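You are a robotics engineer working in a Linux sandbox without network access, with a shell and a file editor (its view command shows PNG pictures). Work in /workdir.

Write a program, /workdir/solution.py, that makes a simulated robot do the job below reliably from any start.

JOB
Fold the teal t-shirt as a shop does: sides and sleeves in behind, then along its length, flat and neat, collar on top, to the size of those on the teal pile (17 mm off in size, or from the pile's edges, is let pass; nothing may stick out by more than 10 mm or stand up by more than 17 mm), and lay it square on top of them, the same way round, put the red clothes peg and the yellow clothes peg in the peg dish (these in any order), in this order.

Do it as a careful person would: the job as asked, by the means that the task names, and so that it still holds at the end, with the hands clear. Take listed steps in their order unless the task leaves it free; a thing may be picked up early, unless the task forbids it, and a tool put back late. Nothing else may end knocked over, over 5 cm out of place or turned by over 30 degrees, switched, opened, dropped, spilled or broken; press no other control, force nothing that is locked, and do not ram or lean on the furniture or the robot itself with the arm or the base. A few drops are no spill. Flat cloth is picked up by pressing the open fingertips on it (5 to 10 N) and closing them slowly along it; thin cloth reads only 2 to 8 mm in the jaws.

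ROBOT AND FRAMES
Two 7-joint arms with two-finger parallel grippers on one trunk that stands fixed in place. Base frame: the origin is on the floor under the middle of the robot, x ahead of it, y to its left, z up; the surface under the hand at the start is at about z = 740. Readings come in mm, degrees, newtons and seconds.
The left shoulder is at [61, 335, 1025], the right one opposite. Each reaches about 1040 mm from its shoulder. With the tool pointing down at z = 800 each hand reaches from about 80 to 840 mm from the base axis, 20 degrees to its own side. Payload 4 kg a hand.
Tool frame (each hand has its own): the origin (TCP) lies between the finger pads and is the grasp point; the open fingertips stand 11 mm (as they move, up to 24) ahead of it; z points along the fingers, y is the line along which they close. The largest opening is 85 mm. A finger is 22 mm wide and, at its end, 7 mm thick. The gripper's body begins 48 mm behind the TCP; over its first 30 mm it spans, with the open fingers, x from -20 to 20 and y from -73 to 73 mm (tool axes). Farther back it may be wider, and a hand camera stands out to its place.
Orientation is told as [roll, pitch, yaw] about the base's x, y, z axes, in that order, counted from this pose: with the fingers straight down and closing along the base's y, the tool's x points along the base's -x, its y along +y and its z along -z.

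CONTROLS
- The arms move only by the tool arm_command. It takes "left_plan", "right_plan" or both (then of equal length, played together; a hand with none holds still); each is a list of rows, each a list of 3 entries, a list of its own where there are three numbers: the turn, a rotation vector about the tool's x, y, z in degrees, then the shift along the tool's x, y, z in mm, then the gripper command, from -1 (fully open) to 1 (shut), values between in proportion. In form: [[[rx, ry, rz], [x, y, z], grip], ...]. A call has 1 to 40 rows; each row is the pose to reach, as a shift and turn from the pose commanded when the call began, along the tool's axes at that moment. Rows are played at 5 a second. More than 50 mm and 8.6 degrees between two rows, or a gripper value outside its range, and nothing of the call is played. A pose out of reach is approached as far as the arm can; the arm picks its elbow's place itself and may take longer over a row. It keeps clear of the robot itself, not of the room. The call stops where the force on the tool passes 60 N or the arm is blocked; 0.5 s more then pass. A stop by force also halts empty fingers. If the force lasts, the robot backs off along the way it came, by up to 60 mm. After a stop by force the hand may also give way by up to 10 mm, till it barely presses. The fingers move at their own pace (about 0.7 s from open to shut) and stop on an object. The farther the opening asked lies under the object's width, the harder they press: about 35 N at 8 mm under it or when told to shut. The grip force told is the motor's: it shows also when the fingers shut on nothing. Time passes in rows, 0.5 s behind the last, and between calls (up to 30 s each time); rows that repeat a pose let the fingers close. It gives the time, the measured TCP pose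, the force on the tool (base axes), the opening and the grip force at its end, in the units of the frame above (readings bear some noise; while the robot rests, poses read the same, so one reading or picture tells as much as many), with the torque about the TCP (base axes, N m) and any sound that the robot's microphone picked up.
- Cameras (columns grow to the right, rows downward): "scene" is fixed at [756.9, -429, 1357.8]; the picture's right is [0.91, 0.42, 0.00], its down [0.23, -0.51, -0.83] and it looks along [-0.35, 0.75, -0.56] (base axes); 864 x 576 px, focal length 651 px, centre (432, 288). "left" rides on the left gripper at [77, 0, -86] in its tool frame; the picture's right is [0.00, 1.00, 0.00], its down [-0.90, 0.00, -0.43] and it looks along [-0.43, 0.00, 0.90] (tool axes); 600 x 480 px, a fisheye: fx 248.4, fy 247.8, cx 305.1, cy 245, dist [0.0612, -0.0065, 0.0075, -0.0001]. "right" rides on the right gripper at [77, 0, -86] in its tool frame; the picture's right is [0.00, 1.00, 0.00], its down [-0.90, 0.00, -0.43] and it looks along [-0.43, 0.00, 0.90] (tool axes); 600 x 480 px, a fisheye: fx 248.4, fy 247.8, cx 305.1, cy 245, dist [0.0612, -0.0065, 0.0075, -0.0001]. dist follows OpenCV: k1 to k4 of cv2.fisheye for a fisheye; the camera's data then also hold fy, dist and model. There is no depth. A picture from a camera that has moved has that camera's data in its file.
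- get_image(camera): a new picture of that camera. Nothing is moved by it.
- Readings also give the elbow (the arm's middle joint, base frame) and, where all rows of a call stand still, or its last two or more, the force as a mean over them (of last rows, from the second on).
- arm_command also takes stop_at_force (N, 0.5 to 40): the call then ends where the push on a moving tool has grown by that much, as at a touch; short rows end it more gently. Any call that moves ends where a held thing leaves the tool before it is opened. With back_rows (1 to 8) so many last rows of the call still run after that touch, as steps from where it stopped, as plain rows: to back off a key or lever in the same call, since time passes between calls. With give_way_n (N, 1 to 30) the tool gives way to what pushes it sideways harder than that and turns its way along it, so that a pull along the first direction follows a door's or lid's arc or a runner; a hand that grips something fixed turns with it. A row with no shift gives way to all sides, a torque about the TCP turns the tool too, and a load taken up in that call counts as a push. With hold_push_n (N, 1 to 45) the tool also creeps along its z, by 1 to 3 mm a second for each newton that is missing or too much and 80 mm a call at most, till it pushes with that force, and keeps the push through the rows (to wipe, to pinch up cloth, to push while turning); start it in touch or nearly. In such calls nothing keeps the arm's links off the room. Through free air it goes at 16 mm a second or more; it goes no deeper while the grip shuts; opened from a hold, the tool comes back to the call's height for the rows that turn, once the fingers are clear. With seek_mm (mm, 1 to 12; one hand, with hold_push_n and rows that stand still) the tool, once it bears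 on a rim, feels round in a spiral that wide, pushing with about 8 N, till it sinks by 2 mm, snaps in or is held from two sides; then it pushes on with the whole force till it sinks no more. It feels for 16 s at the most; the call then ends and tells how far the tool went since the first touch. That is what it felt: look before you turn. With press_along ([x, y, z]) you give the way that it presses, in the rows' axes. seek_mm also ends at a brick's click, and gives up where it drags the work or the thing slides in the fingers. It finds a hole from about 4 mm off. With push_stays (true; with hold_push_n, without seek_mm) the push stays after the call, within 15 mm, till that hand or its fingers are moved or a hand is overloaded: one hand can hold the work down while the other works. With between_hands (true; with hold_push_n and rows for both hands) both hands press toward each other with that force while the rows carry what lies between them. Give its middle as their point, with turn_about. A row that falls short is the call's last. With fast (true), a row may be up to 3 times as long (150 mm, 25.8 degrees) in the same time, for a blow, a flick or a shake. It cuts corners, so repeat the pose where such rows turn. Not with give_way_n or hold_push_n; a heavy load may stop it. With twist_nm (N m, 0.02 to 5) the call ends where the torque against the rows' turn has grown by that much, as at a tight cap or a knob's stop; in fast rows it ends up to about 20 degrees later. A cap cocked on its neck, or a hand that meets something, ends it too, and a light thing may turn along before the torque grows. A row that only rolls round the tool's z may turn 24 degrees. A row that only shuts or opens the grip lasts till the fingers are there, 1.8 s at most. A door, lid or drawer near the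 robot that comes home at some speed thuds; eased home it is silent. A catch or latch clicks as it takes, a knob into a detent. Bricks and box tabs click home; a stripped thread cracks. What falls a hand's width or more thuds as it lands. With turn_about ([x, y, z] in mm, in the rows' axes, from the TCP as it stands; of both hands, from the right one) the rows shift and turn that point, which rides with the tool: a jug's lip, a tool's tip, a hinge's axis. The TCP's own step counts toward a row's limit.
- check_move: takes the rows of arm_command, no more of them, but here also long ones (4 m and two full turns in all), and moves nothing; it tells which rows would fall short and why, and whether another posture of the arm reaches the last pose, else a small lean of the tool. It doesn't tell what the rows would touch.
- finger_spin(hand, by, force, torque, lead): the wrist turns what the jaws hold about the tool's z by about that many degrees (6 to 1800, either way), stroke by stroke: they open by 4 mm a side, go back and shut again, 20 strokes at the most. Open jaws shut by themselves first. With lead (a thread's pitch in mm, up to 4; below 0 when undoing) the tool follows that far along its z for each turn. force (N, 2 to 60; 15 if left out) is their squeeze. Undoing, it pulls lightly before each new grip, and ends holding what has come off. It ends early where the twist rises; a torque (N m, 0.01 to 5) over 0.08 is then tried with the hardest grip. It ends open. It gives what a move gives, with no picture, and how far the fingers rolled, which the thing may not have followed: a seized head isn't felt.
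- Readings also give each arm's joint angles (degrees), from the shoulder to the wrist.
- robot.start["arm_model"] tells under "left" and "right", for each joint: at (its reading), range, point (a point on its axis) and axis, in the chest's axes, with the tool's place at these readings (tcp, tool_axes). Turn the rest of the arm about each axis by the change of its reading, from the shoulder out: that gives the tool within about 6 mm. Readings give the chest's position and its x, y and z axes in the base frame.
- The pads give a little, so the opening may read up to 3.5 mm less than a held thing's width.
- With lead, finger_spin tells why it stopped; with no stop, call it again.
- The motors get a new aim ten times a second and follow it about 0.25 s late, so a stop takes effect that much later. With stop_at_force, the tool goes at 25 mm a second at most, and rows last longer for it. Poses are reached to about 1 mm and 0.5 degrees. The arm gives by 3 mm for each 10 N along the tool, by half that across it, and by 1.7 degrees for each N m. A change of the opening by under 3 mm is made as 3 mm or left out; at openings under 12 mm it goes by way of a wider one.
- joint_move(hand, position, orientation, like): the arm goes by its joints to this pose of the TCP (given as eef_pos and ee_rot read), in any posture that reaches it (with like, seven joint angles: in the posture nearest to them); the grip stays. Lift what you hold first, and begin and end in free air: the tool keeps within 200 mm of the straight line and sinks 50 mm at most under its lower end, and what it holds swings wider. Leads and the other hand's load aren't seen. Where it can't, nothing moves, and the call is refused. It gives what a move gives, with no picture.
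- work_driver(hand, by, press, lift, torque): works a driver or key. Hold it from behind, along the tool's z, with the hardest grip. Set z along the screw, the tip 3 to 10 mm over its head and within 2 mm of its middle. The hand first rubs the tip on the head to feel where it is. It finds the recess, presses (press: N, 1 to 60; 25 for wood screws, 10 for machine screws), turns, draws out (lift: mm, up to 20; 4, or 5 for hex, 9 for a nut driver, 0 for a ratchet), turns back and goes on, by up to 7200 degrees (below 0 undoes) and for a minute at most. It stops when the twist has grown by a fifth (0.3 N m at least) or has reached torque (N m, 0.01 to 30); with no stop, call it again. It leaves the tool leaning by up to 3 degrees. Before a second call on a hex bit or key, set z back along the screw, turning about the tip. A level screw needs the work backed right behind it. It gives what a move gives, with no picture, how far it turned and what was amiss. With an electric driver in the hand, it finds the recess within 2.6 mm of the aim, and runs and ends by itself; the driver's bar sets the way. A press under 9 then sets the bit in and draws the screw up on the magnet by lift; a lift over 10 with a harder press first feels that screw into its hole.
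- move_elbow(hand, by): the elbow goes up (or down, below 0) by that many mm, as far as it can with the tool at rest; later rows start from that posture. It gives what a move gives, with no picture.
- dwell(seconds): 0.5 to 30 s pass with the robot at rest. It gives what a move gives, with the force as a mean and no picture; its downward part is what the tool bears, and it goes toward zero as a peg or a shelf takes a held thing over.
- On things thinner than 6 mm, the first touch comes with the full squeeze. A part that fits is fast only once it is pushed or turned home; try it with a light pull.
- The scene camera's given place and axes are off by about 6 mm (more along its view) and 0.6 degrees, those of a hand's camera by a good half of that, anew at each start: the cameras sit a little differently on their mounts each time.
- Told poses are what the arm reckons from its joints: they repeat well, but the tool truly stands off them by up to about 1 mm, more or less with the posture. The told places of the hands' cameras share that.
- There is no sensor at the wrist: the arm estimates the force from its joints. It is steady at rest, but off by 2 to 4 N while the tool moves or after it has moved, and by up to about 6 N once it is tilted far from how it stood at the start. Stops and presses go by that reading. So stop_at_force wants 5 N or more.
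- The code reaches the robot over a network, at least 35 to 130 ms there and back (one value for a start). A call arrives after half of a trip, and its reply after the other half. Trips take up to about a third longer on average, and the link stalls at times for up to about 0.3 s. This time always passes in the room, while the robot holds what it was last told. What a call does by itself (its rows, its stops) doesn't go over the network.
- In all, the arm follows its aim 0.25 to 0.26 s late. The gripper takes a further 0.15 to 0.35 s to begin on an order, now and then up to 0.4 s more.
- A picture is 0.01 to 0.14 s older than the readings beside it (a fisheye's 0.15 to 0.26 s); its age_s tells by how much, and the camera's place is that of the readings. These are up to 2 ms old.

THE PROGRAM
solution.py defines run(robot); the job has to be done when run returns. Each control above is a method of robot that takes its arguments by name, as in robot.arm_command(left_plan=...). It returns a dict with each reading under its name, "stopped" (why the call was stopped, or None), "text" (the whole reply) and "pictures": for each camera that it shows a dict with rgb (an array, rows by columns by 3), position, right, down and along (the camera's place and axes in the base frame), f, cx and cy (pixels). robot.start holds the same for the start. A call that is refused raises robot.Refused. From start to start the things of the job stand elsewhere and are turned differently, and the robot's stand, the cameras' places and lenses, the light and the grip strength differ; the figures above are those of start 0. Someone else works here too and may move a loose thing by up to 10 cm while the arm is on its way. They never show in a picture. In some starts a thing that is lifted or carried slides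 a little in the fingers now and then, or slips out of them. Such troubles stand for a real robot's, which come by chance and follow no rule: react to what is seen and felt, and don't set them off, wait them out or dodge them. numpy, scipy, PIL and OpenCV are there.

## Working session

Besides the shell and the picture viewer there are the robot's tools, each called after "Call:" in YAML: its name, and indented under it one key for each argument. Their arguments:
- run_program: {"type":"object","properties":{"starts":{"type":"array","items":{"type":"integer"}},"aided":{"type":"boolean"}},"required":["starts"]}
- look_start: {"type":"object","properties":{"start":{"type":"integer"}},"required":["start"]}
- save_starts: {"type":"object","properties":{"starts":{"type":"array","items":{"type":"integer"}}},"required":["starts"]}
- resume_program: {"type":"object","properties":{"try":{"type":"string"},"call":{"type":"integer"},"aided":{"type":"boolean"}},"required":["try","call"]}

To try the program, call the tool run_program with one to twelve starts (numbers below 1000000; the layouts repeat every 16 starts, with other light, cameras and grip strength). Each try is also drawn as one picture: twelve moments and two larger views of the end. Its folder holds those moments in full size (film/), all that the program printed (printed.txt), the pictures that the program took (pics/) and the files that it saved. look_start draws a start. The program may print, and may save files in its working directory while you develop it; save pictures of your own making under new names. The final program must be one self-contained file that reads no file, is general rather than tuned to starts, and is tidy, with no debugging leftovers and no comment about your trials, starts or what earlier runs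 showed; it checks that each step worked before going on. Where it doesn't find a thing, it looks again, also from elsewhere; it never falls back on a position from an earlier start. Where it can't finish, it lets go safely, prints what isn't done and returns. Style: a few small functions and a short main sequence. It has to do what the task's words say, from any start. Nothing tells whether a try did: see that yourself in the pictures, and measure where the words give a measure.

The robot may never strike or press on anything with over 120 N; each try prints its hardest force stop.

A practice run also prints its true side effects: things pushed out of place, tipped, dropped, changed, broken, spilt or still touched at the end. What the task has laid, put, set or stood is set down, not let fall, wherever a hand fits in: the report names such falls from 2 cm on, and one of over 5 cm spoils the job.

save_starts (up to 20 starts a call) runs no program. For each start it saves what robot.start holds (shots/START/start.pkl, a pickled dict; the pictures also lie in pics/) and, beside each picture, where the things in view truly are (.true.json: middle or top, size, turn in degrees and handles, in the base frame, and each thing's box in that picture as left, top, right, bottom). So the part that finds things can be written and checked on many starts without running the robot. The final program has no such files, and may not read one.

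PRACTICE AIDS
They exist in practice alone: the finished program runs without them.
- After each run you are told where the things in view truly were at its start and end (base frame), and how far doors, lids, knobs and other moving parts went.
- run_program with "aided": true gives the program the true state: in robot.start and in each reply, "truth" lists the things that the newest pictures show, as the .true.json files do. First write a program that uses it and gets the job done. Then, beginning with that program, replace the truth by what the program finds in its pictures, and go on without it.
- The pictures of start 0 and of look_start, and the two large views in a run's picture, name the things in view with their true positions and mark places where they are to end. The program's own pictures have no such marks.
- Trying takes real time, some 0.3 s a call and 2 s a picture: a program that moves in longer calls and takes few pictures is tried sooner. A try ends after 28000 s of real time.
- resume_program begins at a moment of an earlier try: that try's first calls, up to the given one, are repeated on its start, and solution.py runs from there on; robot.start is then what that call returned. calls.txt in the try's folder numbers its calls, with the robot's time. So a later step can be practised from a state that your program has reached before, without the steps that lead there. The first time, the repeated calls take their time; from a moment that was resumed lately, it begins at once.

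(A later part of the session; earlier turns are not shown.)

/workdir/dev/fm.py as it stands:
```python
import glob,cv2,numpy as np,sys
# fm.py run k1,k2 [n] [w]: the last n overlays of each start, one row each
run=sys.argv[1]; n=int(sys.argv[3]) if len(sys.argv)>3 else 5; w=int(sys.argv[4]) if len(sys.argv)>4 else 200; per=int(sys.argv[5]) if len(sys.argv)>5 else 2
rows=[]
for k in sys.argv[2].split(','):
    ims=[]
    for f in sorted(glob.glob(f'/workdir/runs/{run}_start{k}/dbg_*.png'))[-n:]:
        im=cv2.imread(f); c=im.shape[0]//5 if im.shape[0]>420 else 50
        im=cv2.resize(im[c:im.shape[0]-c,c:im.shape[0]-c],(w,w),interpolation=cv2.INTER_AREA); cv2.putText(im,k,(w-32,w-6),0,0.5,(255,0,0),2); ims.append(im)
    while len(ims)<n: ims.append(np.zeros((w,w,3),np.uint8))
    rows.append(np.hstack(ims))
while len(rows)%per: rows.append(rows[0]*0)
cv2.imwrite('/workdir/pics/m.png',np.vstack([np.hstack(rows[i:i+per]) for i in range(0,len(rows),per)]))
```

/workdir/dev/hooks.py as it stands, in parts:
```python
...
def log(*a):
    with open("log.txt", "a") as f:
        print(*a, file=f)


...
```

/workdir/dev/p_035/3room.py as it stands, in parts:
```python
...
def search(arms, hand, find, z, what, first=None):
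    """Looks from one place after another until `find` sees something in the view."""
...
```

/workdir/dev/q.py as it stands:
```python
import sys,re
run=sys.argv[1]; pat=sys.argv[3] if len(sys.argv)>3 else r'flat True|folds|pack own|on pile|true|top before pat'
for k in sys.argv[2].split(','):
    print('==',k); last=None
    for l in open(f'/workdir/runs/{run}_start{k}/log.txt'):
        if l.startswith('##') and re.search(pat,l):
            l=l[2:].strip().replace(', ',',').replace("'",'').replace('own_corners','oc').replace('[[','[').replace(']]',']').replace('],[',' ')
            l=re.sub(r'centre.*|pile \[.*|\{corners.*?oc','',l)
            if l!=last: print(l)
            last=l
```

Call:
run_program:
  starts: [48,49,50,51,52,53,54,55,56,59,60,61]
  aided: true

```text
start 48: the program ran to its end; ended at 550 s after 207 calls; force stops 0; side effects: none; picture: runs/036_start48/film.png
truly, at the start (base frame, mm): teal t-shirt middle [601.0, -22.0, 766.0], its own corners (two of the hem, then the upper outer ends) [[615.0, -34.0, 741.0], [604.0, 31.0, 741.0], [597.0, 73.0, 745.0], [636.0, -114.0, 741.0]], the middle of its top edge [642.0, 86.0, 741.0], 24% lying open; clothes peg middle [497.0, 387.0, 747.0], turned -79.0 degrees; dish top [694.0, 419.0, 747.0], turned -52.0 degrees; clothes peg middle [419.0, 441.0, 747.0], turned 128.0 degrees; peg dish middle [694.0, 419.0, 761.0], turned -52.0 degrees
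truly, at the end (base frame, mm): teal t-shirt middle [564.0, -319.0, 816.0], its own corners (two of the hem, then the upper outer ends) [[676.0, -310.0, 808.0], [634.0, -393.0, 814.0], [565.0, -325.0, 807.0], [590.0, -329.0, 821.0]], the middle of its top edge [663.0, -377.0, 804.0], 27% lying open; clothes peg middle [695.0, 401.0, 754.0], turned 3.0 degrees; dish top [695.0, 418.0, 747.0], turned -53.0 degrees; clothes peg middle [698.0, 433.0, 754.0], turned 176.0 degrees; folded teal t-shirt middle [571.0, -325.0, 792.0], turned -113.0 degrees; folded teal t-shirt middle [576.0, -321.0, 771.0], turned -112.0 degrees; folded teal t-shirt middle [568.0, -323.0, 750.0], turned -115.0 degrees; peg dish middle [695.0, 418.0, 761.0], turned -53.0 degrees

start 49: the program ran to its end; ended at 565 s after 227 calls; force stops 0; side effects: none; picture: runs/036_start49/film.png
truly, at the start (base frame, mm): teal t-shirt middle [646.0, -252.0, 766.0], its own corners (two of the hem, then the upper outer ends) [[665.0, -251.0, 741.0], [611.0, -212.0, 741.0], [576.0, -188.0, 745.0], [736.0, -292.0, 741.0]], the middle of its top edge [599.0, -147.0, 741.0], 24% lying open; clothes peg middle [550.0, -60.0, 747.0], turned -25.0 degrees; dish top [741.0, 118.0, 747.0], turned -108.0 degrees; clothes peg middle [525.0, 164.0, 747.0], turned -98.0 degrees; peg dish middle [741.0, 118.0, 761.0], turned -108.0 degrees; folded teal t-shirt middle [616.0, -579.0, 792.0], turned -71.0 degrees; folded teal t-shirt middle [620.0, -574.0, 771.0], turned -70.0 degrees; folded teal t-shirt middle [617.0, -580.0, 750.0], turned -73.0 degrees
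truly, at the end (base frame, mm): teal t-shirt middle [610.0, -585.0, 813.0], its own corners (two of the hem, then the upper outer ends) [[691.0, -511.0, 804.0], [702.0, -634.0, 811.0], [657.0, -539.0, 807.0], [665.0, -624.0, 819.0]], the middle of its top edge [722.0, -554.0, 803.0], 29% lying open; clothes peg middle [741.0, 99.0, 754.0], turned 1.0 degrees; dish top [742.0, 116.0, 747.0], turned -109.0 degrees; clothes peg middle [743.0, 129.0, 757.0], turned 2.0 degrees; folded teal t-shirt middle [616.0, -577.0, 771.0], turned -73.0 degrees; folded teal t-shirt middle [612.0, -577.0, 750.0], turned -74.0 degrees

start 50: the program ran to its end; ended at 375 s after 157 calls; force stops 0; side effects: none; picture: runs/036_start50/film.png
truly, at the start (base frame, mm): teal t-shirt middle [566.0, 77.0, 766.0], its own corners (two of the hem, then the upper outer ends) [[585.0, 78.0, 741.0], [531.0, 117.0, 741.0], [497.0, 142.0, 745.0], [656.0, 36.0, 741.0]], the middle of its top edge [520.0, 182.0, 741.0], 24% lying open; clothes peg middle [453.0, 376.0, 747.0], turned 45.0 degrees; dish top [643.0, 417.0, 747.0], turned -53.0 degrees; clothes peg middle [417.0, 499.0, 747.0], turned 130.0 degrees; peg dish middle [643.0, 417.0, 761.0], turned -53.0 degrees
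truly, at the end (base frame, mm): teal t-shirt middle [666.0, -279.0, 814.0], its own corners (two of the hem, then the upper outer ends) [[767.0, -208.0, 808.0], [761.0, -315.0, 810.0], [724.0, -315.0, 812.0], [678.0, -272.0, 819.0]], the middle of its top edge [778.0, -299.0, 804.0], 29% lying open; clothes peg middle [642.0, 399.0, 754.0], turned 2.0 degrees; dish top [643.0, 416.0, 747.0], turned -54.0 degrees; clothes peg middle [644.0, 431.0, 754.0], turned -179.0 degrees; peg dish middle [643.0, 416.0, 761.0], turned -54.0 degrees; folded teal t-shirt middle [667.0, -279.0, 792.0], turned -92.0 degrees; folded teal t-shirt middle [673.0, -275.0, 771.0], turned -91.0 degrees; folded teal t-shirt middle [667.0, -283.0, 750.0], turned -94.0 degrees

start 51: the program ran to its end; ended at 591 s after 242 calls; force stops 0; side effects: none; picture: runs/036_start51/film.png
truly, at the start (base frame, mm): teal t-shirt middle [543.0, -102.0, 766.0], its own corners (two of the hem, then the upper outer ends) [[562.0, -106.0, 741.0], [521.0, -54.0, 741.0], [494.0, -21.0, 745.0], [618.0, -167.0, 741.0]], the middle of its top edge [528.0, 12.0, 741.0], 24% lying open; clothes peg middle [462.0, 229.0, 747.0], turned 34.0 degrees; dish top [624.0, 329.0, 747.0], turned -124.0 degrees; clothes peg middle [328.0, 382.0, 747.0], turned -129.0 degrees; peg dish middle [624.0, 329.0, 761.0], turned -124.0 degrees; folded teal t-shirt middle [601.0, -460.0, 792.0], turned -88.0 degrees; folded teal t-shirt middle [609.0, -453.0, 771.0], turned -87.0 degrees
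truly, at the end (base frame, mm): teal t-shirt middle [592.0, -461.0, 813.0], its own corners (two of the hem, then the upper outer ends) [[695.0, -395.0, 814.0], [684.0, -521.0, 811.0], [645.0, -492.0, 812.0], [627.0, -400.0, 819.0]], the middle of its top edge [703.0, -461.0, 804.0], 30% lying open; clothes peg middle [623.0, 308.0, 754.0], turned 1.0 degrees; dish top [624.0, 323.0, 747.0], turned -124.0 degrees; clothes peg middle [624.0, 338.0, 754.0], turned -173.0 degrees; folded teal t-shirt middle [595.0, -463.0, 792.0], turned -91.0 degrees; peg dish middle [624.0, 323.0, 761.0], turned -124.0 degrees

start 52: the program ran to its end; ended at 556 s after 224 calls; force stops 0; side effects: none; picture: runs/036_start52/film.png
truly, at the start (base frame, mm): teal t-shirt middle [549.0, -172.0, 766.0], its own corners (two of the hem, then the upper outer ends) [[568.0, -171.0, 741.0], [516.0, -130.0, 741.0], [483.0, -104.0, 745.0], [638.0, -216.0, 741.0]], the middle of its top edge [507.0, -65.0, 741.0], 24% lying open; clothes peg middle [395.0, 103.0, 747.0], turned 13.0 degrees; dish top [608.0, 227.0, 747.0], turned -107.0 degrees; clothes peg middle [408.0, 193.0, 747.0], turned 41.0 degrees; peg dish middle [608.0, 227.0, 761.0], turned -107.0 degrees; folded teal t-shirt middle [444.0, -521.0, 792.0], turned -103.0 degrees; folded teal t-shirt middle [449.0, -524.0, 771.0], turned -102.0 degrees
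truly, at the end (base frame, mm): teal t-shirt middle [439.0, -517.0, 815.0], its own corners (two of the hem, then the upper outer ends) [[535.0, -488.0, 810.0], [507.0, -591.0, 811.0], [485.0, -567.0, 816.0], [480.0, -543.0, 813.0]], the middle of its top edge [554.0, -537.0, 804.0], 30% lying open; clothes peg middle [607.0, 207.0, 754.0], turned -1.0 degrees; dish top [608.0, 224.0, 747.0], turned -109.0 degrees; clothes peg middle [608.0, 238.0, 754.0], turned -1.0 degrees; folded teal t-shirt middle [444.0, -521.0, 792.0], turned -103.0 degrees; folded teal t-shirt middle [449.0, -524.0, 771.0], turned -102.0 degrees; folded teal t-shirt middle [442.0, -527.0, 750.0], turned -104.0 degrees; peg dish middle [608.0, 224.0, 761.0], turned -109.0 degrees

start 53: the program ran to its end; ended at 393 s after 173 calls; force stops 0; side effects: none; picture: runs/036_start53/film.png
truly, at the start (base frame, mm): teal t-shirt middle [416.0, 34.0, 766.0], its own corners (two of the hem, then the upper outer ends) [[433.0, 27.0, 741.0], [403.0, 86.0, 741.0], [384.0, 123.0, 745.0], [478.0, -43.0, 741.0]], the middle of its top edge [423.0, 149.0, 741.0], 24% lying open; clothes peg middle [282.0, 321.0, 747.0], turned 61.0 degrees; dish top [422.0, 362.0, 747.0], turned -57.0 degrees; clothes peg middle [311.0, 523.0, 747.0], turned -28.0 degrees; peg dish middle [422.0, 362.0, 761.0], turned -57.0 degrees
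truly, at the end (base frame, mm): teal t-shirt middle [418.0, -358.0, 813.0], its own corners (two of the hem, then the upper outer ends) [[542.0, -342.0, 809.0], [488.0, -447.0, 810.0], [458.0, -421.0, 814.0], [432.0, -366.0, 814.0]], the middle of its top edge [521.0, -393.0, 806.0], 28% lying open; clothes peg middle [421.0, 342.0, 754.0], turned -1.0 degrees; dish top [423.0, 359.0, 747.0], turned -58.0 degrees; clothes peg middle [422.0, 373.0, 754.0], turned -2.0 degrees; folded teal t-shirt middle [425.0, -364.0, 792.0], turned -113.0 degrees; folded teal t-shirt middle [431.0, -360.0, 771.0], turned -113.0 degrees; peg dish middle [423.0, 359.0, 761.0], turned -58.0 degrees

start 54: the program ran to its end; ended at 486 s after 198 calls; force stops 0; side effects: none; picture: runs/036_start54/film.png
truly, at the start (base frame, mm): teal t-shirt middle [503.0, -181.0, 766.0], its own corners (two of the hem, then the upper outer ends) [[522.0, -179.0, 741.0], [467.0, -141.0, 741.0], [432.0, -118.0, 745.0], [594.0, -219.0, 741.0]], the middle of its top edge [454.0, -77.0, 741.0], 24% lying open; clothes peg middle [417.0, 79.0, 747.0], turned 40.0 degrees; dish top [623.0, 174.0, 747.0], turned -119.0 degrees; clothes peg middle [306.0, 269.0, 747.0], turned -36.0 degrees; peg dish middle [623.0, 174.0, 761.0], turned -119.0 degrees; folded teal t-shirt middle [554.0, -492.0, 792.0], turned -86.0 degrees; folded teal t-shirt middle [561.0, -483.0, 771.0], turned -85.0 degrees; folded teal t-shirt middle [557.0, -492.0, 750.0], turned -87.0 degrees
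truly, at the end (base frame, mm): teal t-shirt middle [544.0, -489.0, 815.0], its own corners (two of the hem, then the upper outer ends) [[640.0, -421.0, 807.0], [647.0, -541.0, 809.0], [601.0, -495.0, 828.0], [574.0, -491.0, 820.0]], the middle of its top edge [654.0, -475.0, 805.0], 29% lying open; clothes peg middle [625.0, 160.0, 754.0], turned 1.0 degrees; dish top [624.0, 173.0, 747.0], turned -119.0 degrees; clothes peg middle [624.0, 188.0, 756.0], turned -1.0 degrees; folded teal t-shirt middle [554.0, -492.0, 792.0], turned -86.0 degrees; folded teal t-shirt middle [561.0, -483.0, 771.0], turned -85.0 degrees; folded teal t-shirt middle [557.0, -492.0, 750.0], turned -87.0 degrees; peg dish middle [624.0, 173.0, 761.0], turned -119.0 degrees

start 55: the program ran to its end; ended at 397 s after 175 calls; force stops 0; side effects: none; picture: runs/036_start55/film.png
truly, at the start (base frame, mm): teal t-shirt middle [392.0, 24.0, 766.0], its own corners (two of the hem, then the upper outer ends) [[411.0, 24.0, 741.0], [358.0, 65.0, 741.0], [324.0, 90.0, 745.0], [481.0, -19.0, 741.0]], the middle of its top edge [348.0, 130.0, 741.0], 24% lying open; clothes peg middle [343.0, 257.0, 747.0], turned 159.0 degrees; dish top [588.0, 356.0, 747.0], turned -92.0 degrees; clothes peg middle [329.0, 536.0, 747.0], turned 33.0 degrees; peg dish middle [588.0, 356.0, 761.0], turned -92.0 degrees; folded teal t-shirt middle [453.0, -368.0, 792.0], turned -96.0 degrees
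truly, at the end (base frame, mm): teal t-shirt middle [443.0, -362.0, 813.0], its own corners (two of the hem, then the upper outer ends) [[560.0, -292.0, 809.0], [539.0, -430.0, 808.0], [503.0, -378.0, 807.0], [473.0, -330.0, 814.0]], the middle of its top edge [552.0, -361.0, 805.0], 29% lying open; clothes peg middle [589.0, 337.0, 754.0], turned 179.0 degrees; dish top [589.0, 354.0, 747.0], turned -93.0 degrees; clothes peg middle [589.0, 367.0, 754.0], turned -1.0 degrees; folded teal t-shirt middle [453.0, -369.0, 792.0], turned -96.0 degrees; folded teal t-shirt middle [458.0, -368.0, 771.0], turned -95.0 degrees; folded teal t-shirt middle [452.0, -376.0, 750.0], turned -98.0 degrees; peg dish middle [589.0, 354.0, 761.0], turned -93.0 degrees

start 56: the program ran to its end; ended at 416 s after 183 calls; force stops 0; side effects: none; picture: runs/036_start56/film.png
truly, at the start (base frame, mm): teal t-shirt middle [532.0, -43.0, 766.0], its own corners (two of the hem, then the upper outer ends) [[550.0, -50.0, 741.0], [516.0, 8.0, 741.0], [493.0, 43.0, 745.0], [599.0, -116.0, 741.0]], the middle of its top edge [531.0, 72.0, 741.0], 24% lying open; clothes peg middle [421.0, 323.0, 747.0], turned 107.0 degrees; dish top [653.0, 372.0, 747.0], turned -75.0 degrees; clothes peg middle [449.0, 419.0, 747.0], turned 172.0 degrees; peg dish middle [653.0, 372.0, 761.0], turned -75.0 degrees; folded teal t-shirt middle [612.0, -251.0, 792.0], turned -95.0 degrees
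truly, at the end (base frame, mm): teal t-shirt middle [609.0, -251.0, 814.0], its own corners (two of the hem, then the upper outer ends) [[714.0, -202.0, 810.0], [701.0, -293.0, 810.0], [666.0, -316.0, 816.0], [654.0, -254.0, 814.0]], the middle of its top edge [718.0, -256.0, 805.0], 27% lying open; clothes peg middle [653.0, 354.0, 754.0], turned 176.0 degrees; dish top [653.0, 370.0, 747.0], turned -75.0 degrees; clothes peg middle [654.0, 385.0, 754.0], turned -180.0 degrees; peg dish middle [653.0, 370.0, 761.0], turned -75.0 degrees; folded teal t-shirt middle [612.0, -251.0, 792.0], turned -95.0 degrees; folded teal t-shirt middle [618.0, -249.0, 771.0], turned -94.0 degrees; folded teal t-shirt middle [612.0, -257.0, 750.0], turned -97.0 degrees

start 59: the program ran to its end; ended at 21 s after 13 calls; force stops 0; side effects: none; picture: runs/036_start59/film.png
truly, at the start (base frame, mm): teal t-shirt middle [425.0, -211.0, 766.0], its own corners (two of the hem, then the upper outer ends) [[444.0, -214.0, 741.0], [400.0, -163.0, 741.0], [372.0, -132.0, 745.0], [503.0, -271.0, 741.0]], the middle of its top edge [404.0, -98.0, 741.0], 24% lying open; clothes peg middle [279.0, 66.0, 747.0], turned -66.0 degrees; dish top [484.0, 90.0, 747.0], turned -106.0 degrees; clothes peg middle [384.0, 235.0, 747.0], turned -26.0 degrees; peg dish middle [484.0, 90.0, 761.0], turned -106.0 degrees
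truly, at the end (base frame, mm): teal t-shirt middle [425.0, -211.0, 766.0], its own corners (two of the hem, then the upper outer ends) [[444.0, -214.0, 741.0], [400.0, -163.0, 741.0], [372.0, -132.0, 745.0], [503.0, -271.0, 741.0]], the middle of its top edge [404.0, -98.0, 741.0], 24% lying open; clothes peg middle [279.0, 66.0, 747.0], turned -66.0 degrees; dish top [484.0, 90.0, 747.0], turned -106.0 degrees; clothes peg middle [384.0, 235.0, 747.0], turned -26.0 degrees; folded teal t-shirt middle [468.0, -633.0, 792.0], turned -60.0 degrees; folded teal t-shirt middle [469.0, -630.0, 771.0], turned -59.0 degrees; folded teal t-shirt middle [468.0, -639.0, 750.0], turned -62.0 degrees
Nothing is done: the pile could not be found

start 60: the program ran to its end; ended at 533 s after 202 calls; force stops 0; side effects: none; picture: runs/036_start60/film.png
truly, at the start (base frame, mm): teal t-shirt middle [581.0, -142.0, 766.0], its own corners (two of the hem, then the upper outer ends) [[597.0, -152.0, 741.0], [575.0, -89.0, 741.0], [560.0, -50.0, 745.0], [632.0, -227.0, 741.0]], the middle of its top edge [602.0, -29.0, 741.0], 24% lying open; clothes peg middle [403.0, 134.0, 747.0], turned -125.0 degrees; dish top [653.0, 126.0, 747.0], turned -107.0 degrees; clothes peg middle [373.0, 359.0, 747.0], turned -178.0 degrees; peg dish middle [653.0, 126.0, 761.0], turned -107.0 degrees
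truly, at the end (base frame, mm): teal t-shirt middle [586.0, -442.0, 814.0], its own corners (two of the hem, then the upper outer ends) [[650.0, -355.0, 804.0], [710.0, -472.0, 806.0], [613.0, -444.0, 815.0], [650.0, -453.0, 813.0]], the middle of its top edge [693.0, -402.0, 804.0], 29% lying open; clothes peg middle [654.0, 109.0, 754.0], turned 178.0 degrees; dish top [653.0, 126.0, 747.0], turned -107.0 degrees; clothes peg middle [653.0, 142.0, 754.0], turned -180.0 degrees; folded teal t-shirt middle [598.0, -440.0, 771.0], turned -65.0 degrees; folded teal t-shirt middle [596.0, -446.0, 750.0], turned -68.0 degrees

start 61: the program ran to its end; ended at 498 s after 203 calls; force stops 0; side effects: none; picture: runs/036_start61/film.png
truly, at the start (base frame, mm): teal t-shirt middle [448.0, -93.0, 766.0], its own corners (two of the hem, then the upper outer ends) [[466.0, -101.0, 741.0], [435.0, -42.0, 741.0], [414.0, -5.0, 745.0], [511.0, -170.0, 741.0]], the middle of its top edge [453.0, 21.0, 741.0], 24% lying open; clothes peg middle [454.0, 167.0, 747.0], turned -66.0 degrees; dish top [575.0, 176.0, 747.0], turned -102.0 degrees; clothes peg middle [517.0, 357.0, 747.0], turned 8.0 degrees; peg dish middle [575.0, 176.0, 761.0], turned -102.0 degrees; folded teal t-shirt middle [547.0, -396.0, 792.0], turned -63.0 degrees; folded teal t-shirt middle [549.0, -394.0, 771.0], turned -62.0 degrees; folded teal t-shirt middle [547.0, -402.0, 750.0], turned -64.0 degrees
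truly, at the end (base frame, mm): teal t-shirt middle [538.0, -389.0, 813.0], its own corners (two of the hem, then the upper outer ends) [[593.0, -266.0, 806.0], [645.0, -387.0, 811.0], [564.0, -335.0, 812.0], [581.0, -412.0, 828.0]], the middle of its top edge [638.0, -332.0, 804.0], 28% lying open; clothes peg middle [573.0, 157.0, 754.0], turned -1.0 degrees; dish top [575.0, 173.0, 747.0], turned -103.0 degrees; clothes peg middle [573.0, 189.0, 754.0], turned 1.0 degrees; folded teal t-shirt middle [547.0, -396.0, 792.0], turned -63.0 degrees; folded teal t-shirt middle [549.0, -394.0, 771.0], turned -62.0 degrees; folded teal t-shirt middle [547.0, -402.0, 750.0], turned -64.0 degrees; peg dish middle [575.0, 173.0, 761.0], turned -103.0 degrees
```

```bash
cd /workdir; python dev/q.py 036 48,49,50,51,52,53,54,55,56,60,61 'variant|folds|pack own|on pile|true|top before pat|gave' | grep -v '^true {oc.*top 7[0-9][0-9].0XX' | awk '/^==/{n=0} {n++; if(n!=3&&n!=5&&n!=7&&n!=8&&n!=10)print}'; for k in 48 49 50 51 52 53 54 55 56 60 61; do grep -E '^## (take_both|take_new|lay_by_hem|smooth_hem)' runs/036_start$k/log.txt | cut -c4-11 | cut -c1,6,8 | tr '\n' ' '; echo; done; ls runs/036_start59/pics; python dev/fm.py 036 48,49,50,51,52,53,54,55,56,60,61 4 230 2
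```

```text
== 48
variant [-55,22]
true {oc: [-25,18 -20,-56 -286,-168 -306,168],neck: [-412,-1]} top 775.0
true {oc: [-27,14 -10,-35 -293,0 -321,16],neck: [-414,2]} top 786.0
pack own a [-211,1] edges [-89,87 -87,88 -84,89 -84,87 -81,87 -80,88] fold skew vs shirt -1.9
top before pat 842.0 
on pile True print [-1,-7] turn -1.0 a [-116,118] edges [-85,88 -85,87 -89,90 -91,93 -87,87] 
true : [89,55 84,-38 -7,-4 18,3],neck: [104,-12]} top 839.0
== 49
variant [-30,15]
true {oc: [-17,42 -28,-16 -300,-223 -302,219],neck: [-421,0]} top 770.0
true {oc: [-20,33 -36,-20 -339,36 -334,-42],neck: [-419,-2]} top 774.0
pack own a [-209,4] edges [-87,91 -88,90 -84,91 -81,94 -77,96 -75,96] fold skew vs shirt 3.9
top before pat 833.0 
on pile True print [-1,3] turn -5.0 a [-110,123] edges [-88,85 -93,87 -99,93 -105,96 -104,100] 
true : [97,46 74,-75 56,28 42,-56],neck: [114,-3]} top 832.0
== 50
variant [-30,15]
true {oc: [-2,37 -1,-39 -325,-158 -277,169],neck: [-405,2]} top 770.0
true {oc: [-5,32 -4,5 -355,-18 -298,8],neck: [-409,5]} top 778.0
pack own a [-207,1] edges [-87,87 -84,86 -84,88 -85,85 -85,85 -84,86] fold skew vs shirt -1.2
top before pat 835.0 
on pile True print [3,-11] turn -2.9 a [-111,117] edges [-87,85 -89,87 -92,97 -97,104 -96,103] 
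true : [96,73 96,-34 59,-36 11,5],neck: [112,-17]} top 833.0
== 51
variant [-30,15]
true {oc: [-5,38 -15,-40 -332,-164 -312,158],neck: [-411,2]} top 775.0
true {oc: [-6,32 -25,8 -345,-16 -329,63],neck: [-412,1]} top 779.0
pack own a [-206,1] edges [-95,95 -94,92 -92,90 -90,88 -88,84 -86,80] fold skew vs shirt 0.8
top before pat 835.0 
on pile True print [0,-2] turn 2.4 a [-111,119] edges [-92,94 -93,91 -99,94 -105,100 -103,99] 
true : [96,70 88,-57 48,-28 28,63],neck: [105,3]} top 835.0
== 52
variant [-30,15]
true {oc: [-10,23 -36,-17 -326,-182 -329,186],neck: [-416,4]} top 778.0
true {oc: [-8,16 -36,-17 -306,-28 -350,-23],neck: [-415,5]} top 781.0
pack own a [-208,3] edges [-89,92 -89,97 -86,100 -83,101 -77,105 -67,103] fold skew vs shirt 2.9
top before pat 839.0 
on pile True print [1,6] turn 2.6 a [-114,119] edges [-85,93 -91,93 -96,97 -109,100 -99,99] 
true : [80,50 76,-56 49,-38 39,-16],neck: [109,7]} top 838.0
== 53
variant [-40,0]
true {oc: [-5,45 -7,-43 -335,-150 -300,175],neck: [-420,-3]} top 768.0
true {oc: [-3,38 -13,-2 -365,-38 -315,-12],neck: [-420,-4]} top 774.0
pack own a [-215,2] edges [-92,94 -91,94 -90,94 -89,93 -89,90 -92,89] fold skew vs shirt 2.1
top before pat 837.0 
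on pile True print [-4,3] turn 1.3 a [-116,113] edges [-86,94 -89,93 -95,95 -101,99 -99,98] 
true : [96,65 89,-52 51,-41 5,-1],neck: [98,10]} top 834.0
== 54
variant [-40,0]
true {oc: [-6,25 -28,-18 -335,-136 -308,190],neck: [-417,-1]} top 774.0
true {oc: [-13,7 -28,-20 -358,0 -330,-3],neck: [-421,3]} top 782.0
pack own a [-208,3] edges [-93,95 -92,95 -86,97 -81,98 -77,98 -74,93] fold skew vs shirt 3.1
top before pat 841.0 
on pile True print [-10,5] turn 3.2 a [-117,113] edges [-92,95 -93,95 -95,101 -97,105 -93,95] 
true : [92,65 91,-55 48,-6 21,0],neck: [102,11]} top 834.0
== 55
variant [-30,15]
true {oc: [-3,44 -12,-23 -309,-159 -288,163],neck: [-413,5]} top 767.0
true {oc: [-10,42 -13,-11 -347,-21 -305,17],neck: [-416,-5]} top 779.0
pack own a [-217,2] edges [-91,93 -94,90 -97,90 -97,86 -99,84 -102,83] fold skew vs shirt 1.8
top before pat 836.0 
on pile True print [-7,11] turn 4.5 a [-117,113] edges [-85,88 -86,97 -92,101 -100,104 -98,107] 
true : [98,88 93,-52 51,-4 16,40],neck: [98,18]} top 832.0
== 56
variant [-55,22]
true {oc: [-8,46 -18,-35 -335,-141 -316,176],neck: [-415,-3]} top 770.0
true {oc: [-7,45 -16,1 -360,-53 -337,1],neck: [-416,-1]} top 777.0
pack own a [-210,2] edges [-88,90 -87,95 -85,97 -84,96 -82,96 -83,96] fold skew vs shirt 2.1
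top before pat 837.0 
on pile True print [-2,-3] turn -1.0 a [-114,115] edges [-88,84 -88,91 -90,95 -94,95 -91,87] 
true : [94,57 90,-34 58,-61 39,0],neck: [103,4]} top 833.0
== 60
variant [-55,22]
true {oc: [4,21 -13,-42 -299,-171 -281,219],neck: [-401,-11]} top 783.0
true {oc: [-1,-3 -6,-30 -300,-6 -333,-39],neck: [-401,-10]} top 780.0
pack own a [-210,7] edges [-91,92 -89,90 -87,94 -86,99 -86,101 -81,100] fold skew vs shirt 1.4
top before pat 835.0 
on pile True print [-9,4] turn 4.9 a [-116,114] edges [-91,92 -98,96 -102,101 -97,105 -93,105] 
true : [86,56 95,-75 17,-11 47,-34],neck: [107,-4]} top 835.0
== 61
variant [-55,22]
true {oc: [3,30 -14,-45 -335,-140 -289,216],neck: [-415,-2]} top 769.0
true {oc: [2,28 -31,-38 -353,40 -330,-40],neck: [-414,6]} top 774.0
pack own a [-211,3] edges [-84,87 -83,90 -81,91 -80,93 -78,93 -77,93] fold skew vs shirt 3.0
top before pat 840.0 
on pile True print [-1,14] turn 0.5 a [-110,115] edges [-80,88 -82,94 -84,100 -83,102 -79,103] 
true : [99,94 91,-38 42,45 23,-31],neck: [110,15]} top 837.0
tbt tnw tnw tnw tbt tnw lyh 
tbt tnw tnw lyh lyh lyh 
tbt tnw lyh 
tbt tnw tnw tnw tbt tnw lyh 
tbt tnw tnw lyh lyh lyh shh 
tbt tnw lyh 
tbt tnw lyh lyh lyh shh 
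tbt tnw lyh 
tbt tnw tnw lyh 
tbt tnw tnw lyh lyh lyh 
tbt tnw lyh lyh lyh shh 
000_left.json
000_left.png
000_right.json
000_right.png
000_scene.json
000_scene.png
004_right.json
004_right.png
006_right.json
006_right.png
009_right.json
009_right.png
011_right.json
011_right.png
014_right.json
014_right.png
016_right.json
016_right.png
```

View /workdir/pics/m.png

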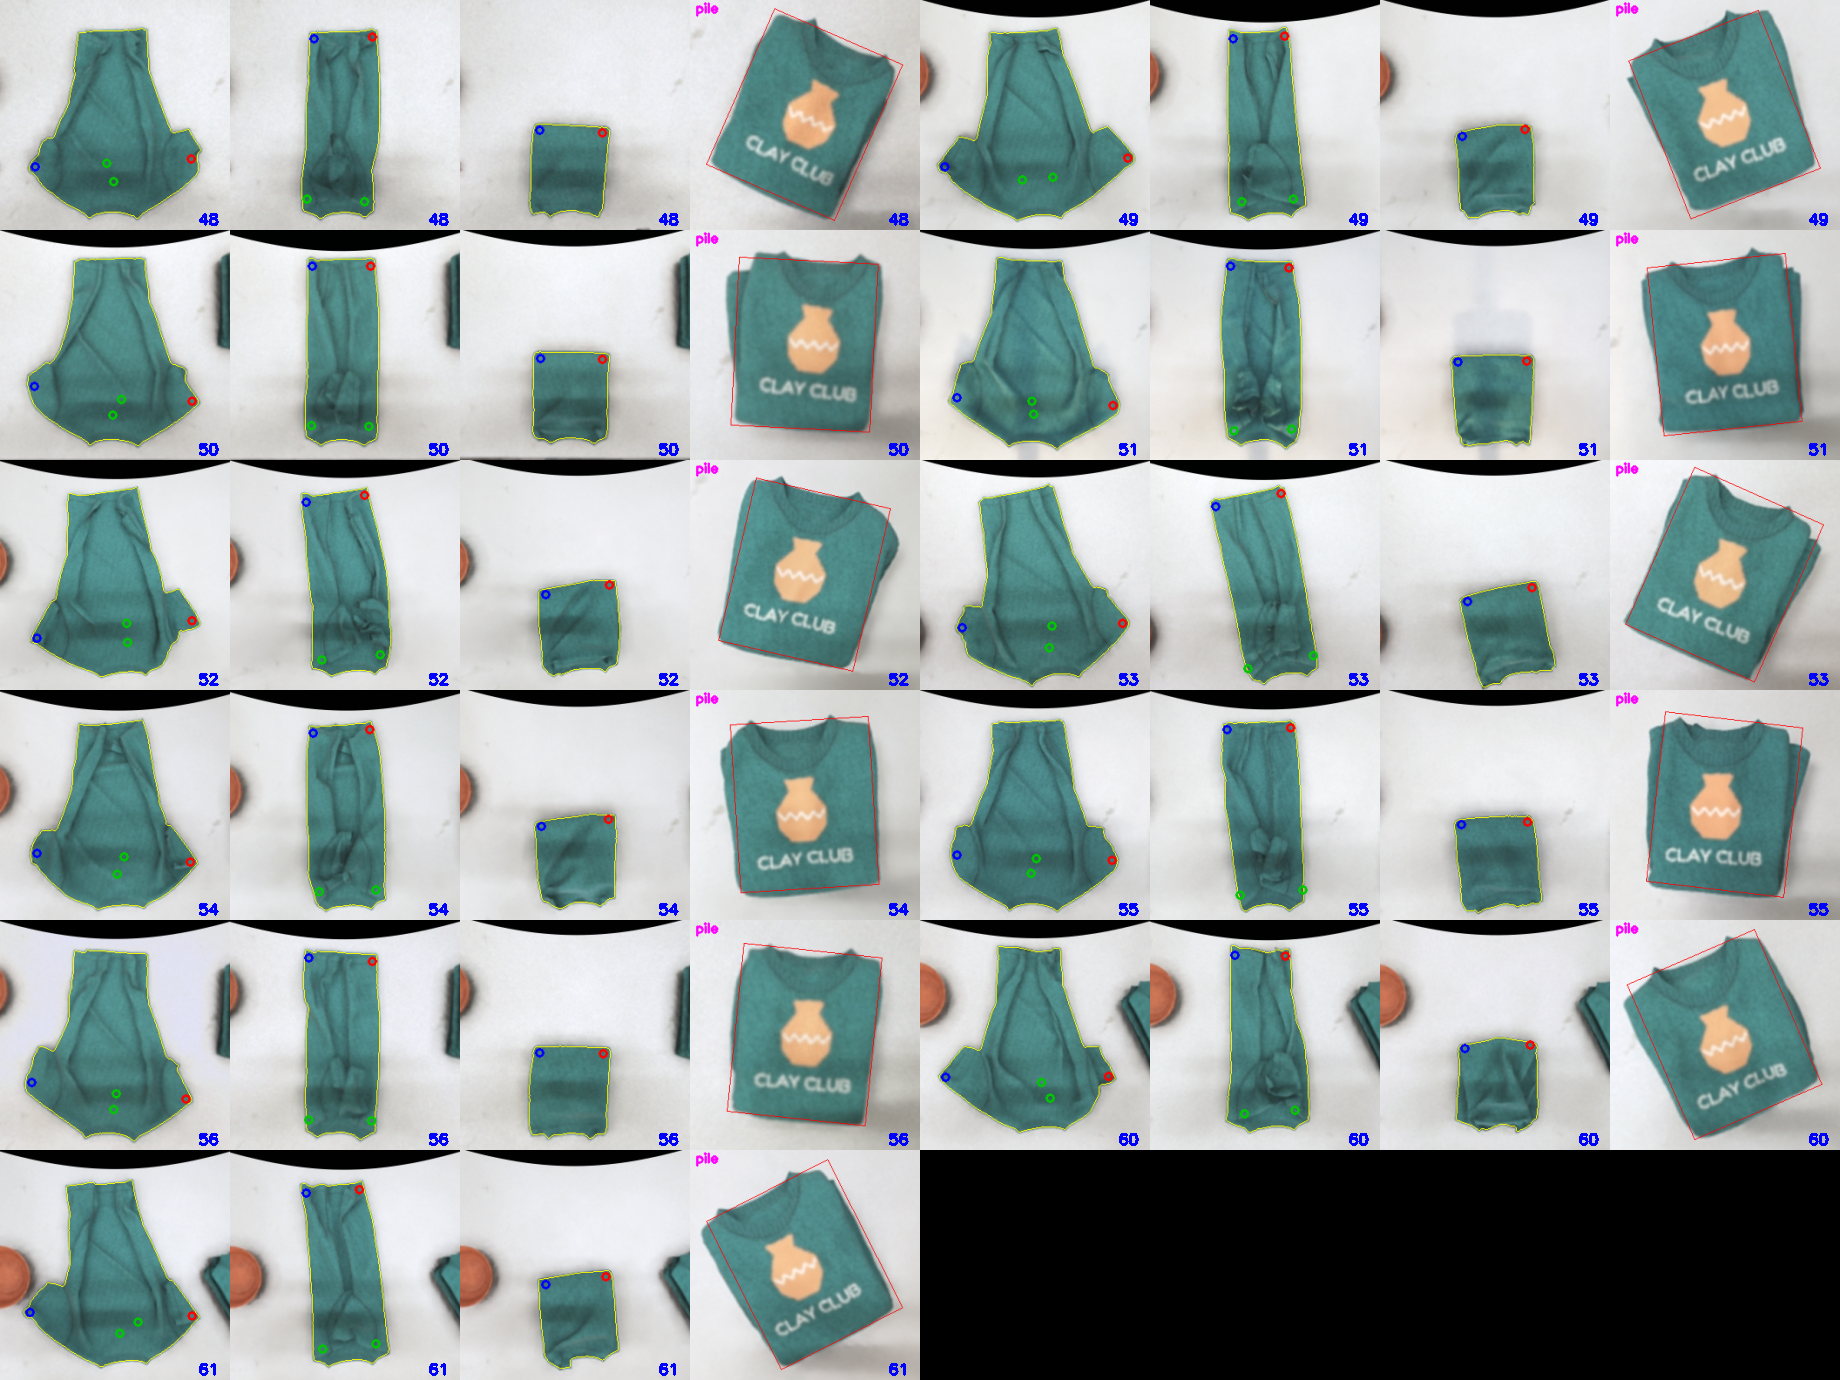

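```bash
cd /workdir; cat > dev/q2.py <<'EOF'
import sys,re,ast,numpy as np
run=sys.argv[1]
for k in sys.argv[2].split(','):
    L=open(f'/workdir/runs/{run}_start{k}/log.txt').read().split('\n')
    out=[]
    for i,l in enumerate(L):
        if l.startswith('## variant'): out.append(l[11:])
        if l.startswith('## folds') and L[i+1].startswith('##   true'):
            e=np.array(ast.literal_eval(l.split('edges')[1].strip())); d=ast.literal_eval(re.search(r'\{.*\}',L[i+1]).group(0)); oc=np.array(d['own_corners'])
            out.append('w%s c%d'%(np.diff(e).ravel()[[1,3,4,5]].tolist(),oc[0,1]-oc[1,1]))
        if l.startswith('## on pile') and L[i+1].startswith('##   true'):
            e=np.array(ast.literal_eval(l.split('edges')[1].split('pile')[0].strip())); d=ast.literal_eval(re.search(r'\{.*\}',L[i+1]).group(0)); oc=np.array(d['own_corners'])
            out.append('PILE w%s c%d top %s'%(np.diff(e).ravel().tolist(),oc[0,1]-oc[1,1],L[i+1].split('top')[-1]))
    print(k,' | '.join(o for j,o in enumerate(out) if j!=1).replace(', ',','))
EOF
python dev/q2.py 036 48,56,60,61,53,54,49,50,51,52,55;python dev/q2.py 035 32,34,35,36,37,38,39,44,46
python - <<'EOF'
import cv2,numpy as np,glob
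fs=sorted(glob.glob('/workdir/runs/036_start59/pics/0*_right.png'))[1:]
ims=[cv2.imread(f) for f in fs]
cv2.imwrite('/workdir/pics/m.png',np.vstack([np.hstack(ims[:3]),np.hstack(ims[3:6])]))
EOF
```

```text
48 [-55,22] | w[160,168,162,154] c49 | w[168,174,174,175] c82 | PILE w[173,172,179,184,174] c93 top  839.0
56 [-55,22] | w[165,166,170,166] c44 | w[178,181,178,176] c67 | PILE w[172,179,185,189,178] c91 top  833.0
60 [-55,22] | w[180,150,140,134] c27 | w[187,181,178,178] c47 | PILE w[183,194,203,202,198] c131 top  835.0
61 [-55,22] | w[167,157,151,145] c66 | w[171,172,171,169] c83 | PILE w[168,176,184,185,182] c132 top  837.0
53 [-40,0] | w[168,174,176,173] c40 | w[180,184,185,185] c77 | PILE w[180,182,190,200,197] c117 top  834.0
54 [-40,0] | w[176,176,168,149] c27 | w[177,183,187,184] c44 | PILE w[187,188,196,202,188] c120 top  834.0
49 [-30,15] | w[168,152,147,136] c53 | w[173,175,178,174] c65 | PILE w[173,180,192,201,204] c121 top  832.0
50 [-30,15] | w[166,164,160,154] c27 | w[170,170,172,174] c55 | PILE w[172,176,189,201,199] c107 top  833.0
51 [-30,15] | w[176,182,174,152] c24 | w[174,182,186,190] c48 | PILE w[186,184,193,205,202] c127 top  835.0
52 [-30,15] | w[179,179,167,155] c33 | w[179,185,183,178] c46 | PILE w[178,184,193,209,198] c106 top  838.0
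55 [-30,15] | w[162,172,176,166] c53 | w[182,184,184,182] c74 | PILE w[173,183,193,204,205] c140 top  832.0
32 w[382,184,169,158] c69 | w[170,181,187,185] c56 | PILE w[180,181,179,184,174] c72 top  833.0
34 w[365,187,171,163] c90 | w[177,178,183,185] c93 | PILE w[179,188,192,202,180] c154 top  834.0
35 w[375,191,183,171] c63 | w[189,189,187,187] c74 | PILE w[179,187,190,194,189] c127 top  833.0
36 w[366,178,172,164] c95 | w[166,176,180,186] c109 | PILE w[179,177,187,196,186] c161 top  836.0
37 w[356,188,166,156] c98 | w[163,180,185,171] c79 | PILE w[172,178,187,197,165] c134 top  836.0
38 w[341,178,169,163] c65 | w[171,177,187,178] c71 | PILE w[175,176,184,192,168] c110 top  840.0
39 w[374,192,163,156] c112 | w[172,171,177,172] c110 | PILE w[172,173,183,201,175] c156 top  838.0
44 w[348,182,174,166] c111 | w[193,195,197,196] c117 | PILE w[189,202,207,217,212] c189 top  841.0
46 w[357,186,166,160] c84 | w[190,188,188,190] c62 | PILE w[188,191,199,203,200] c124 top  838.0
```

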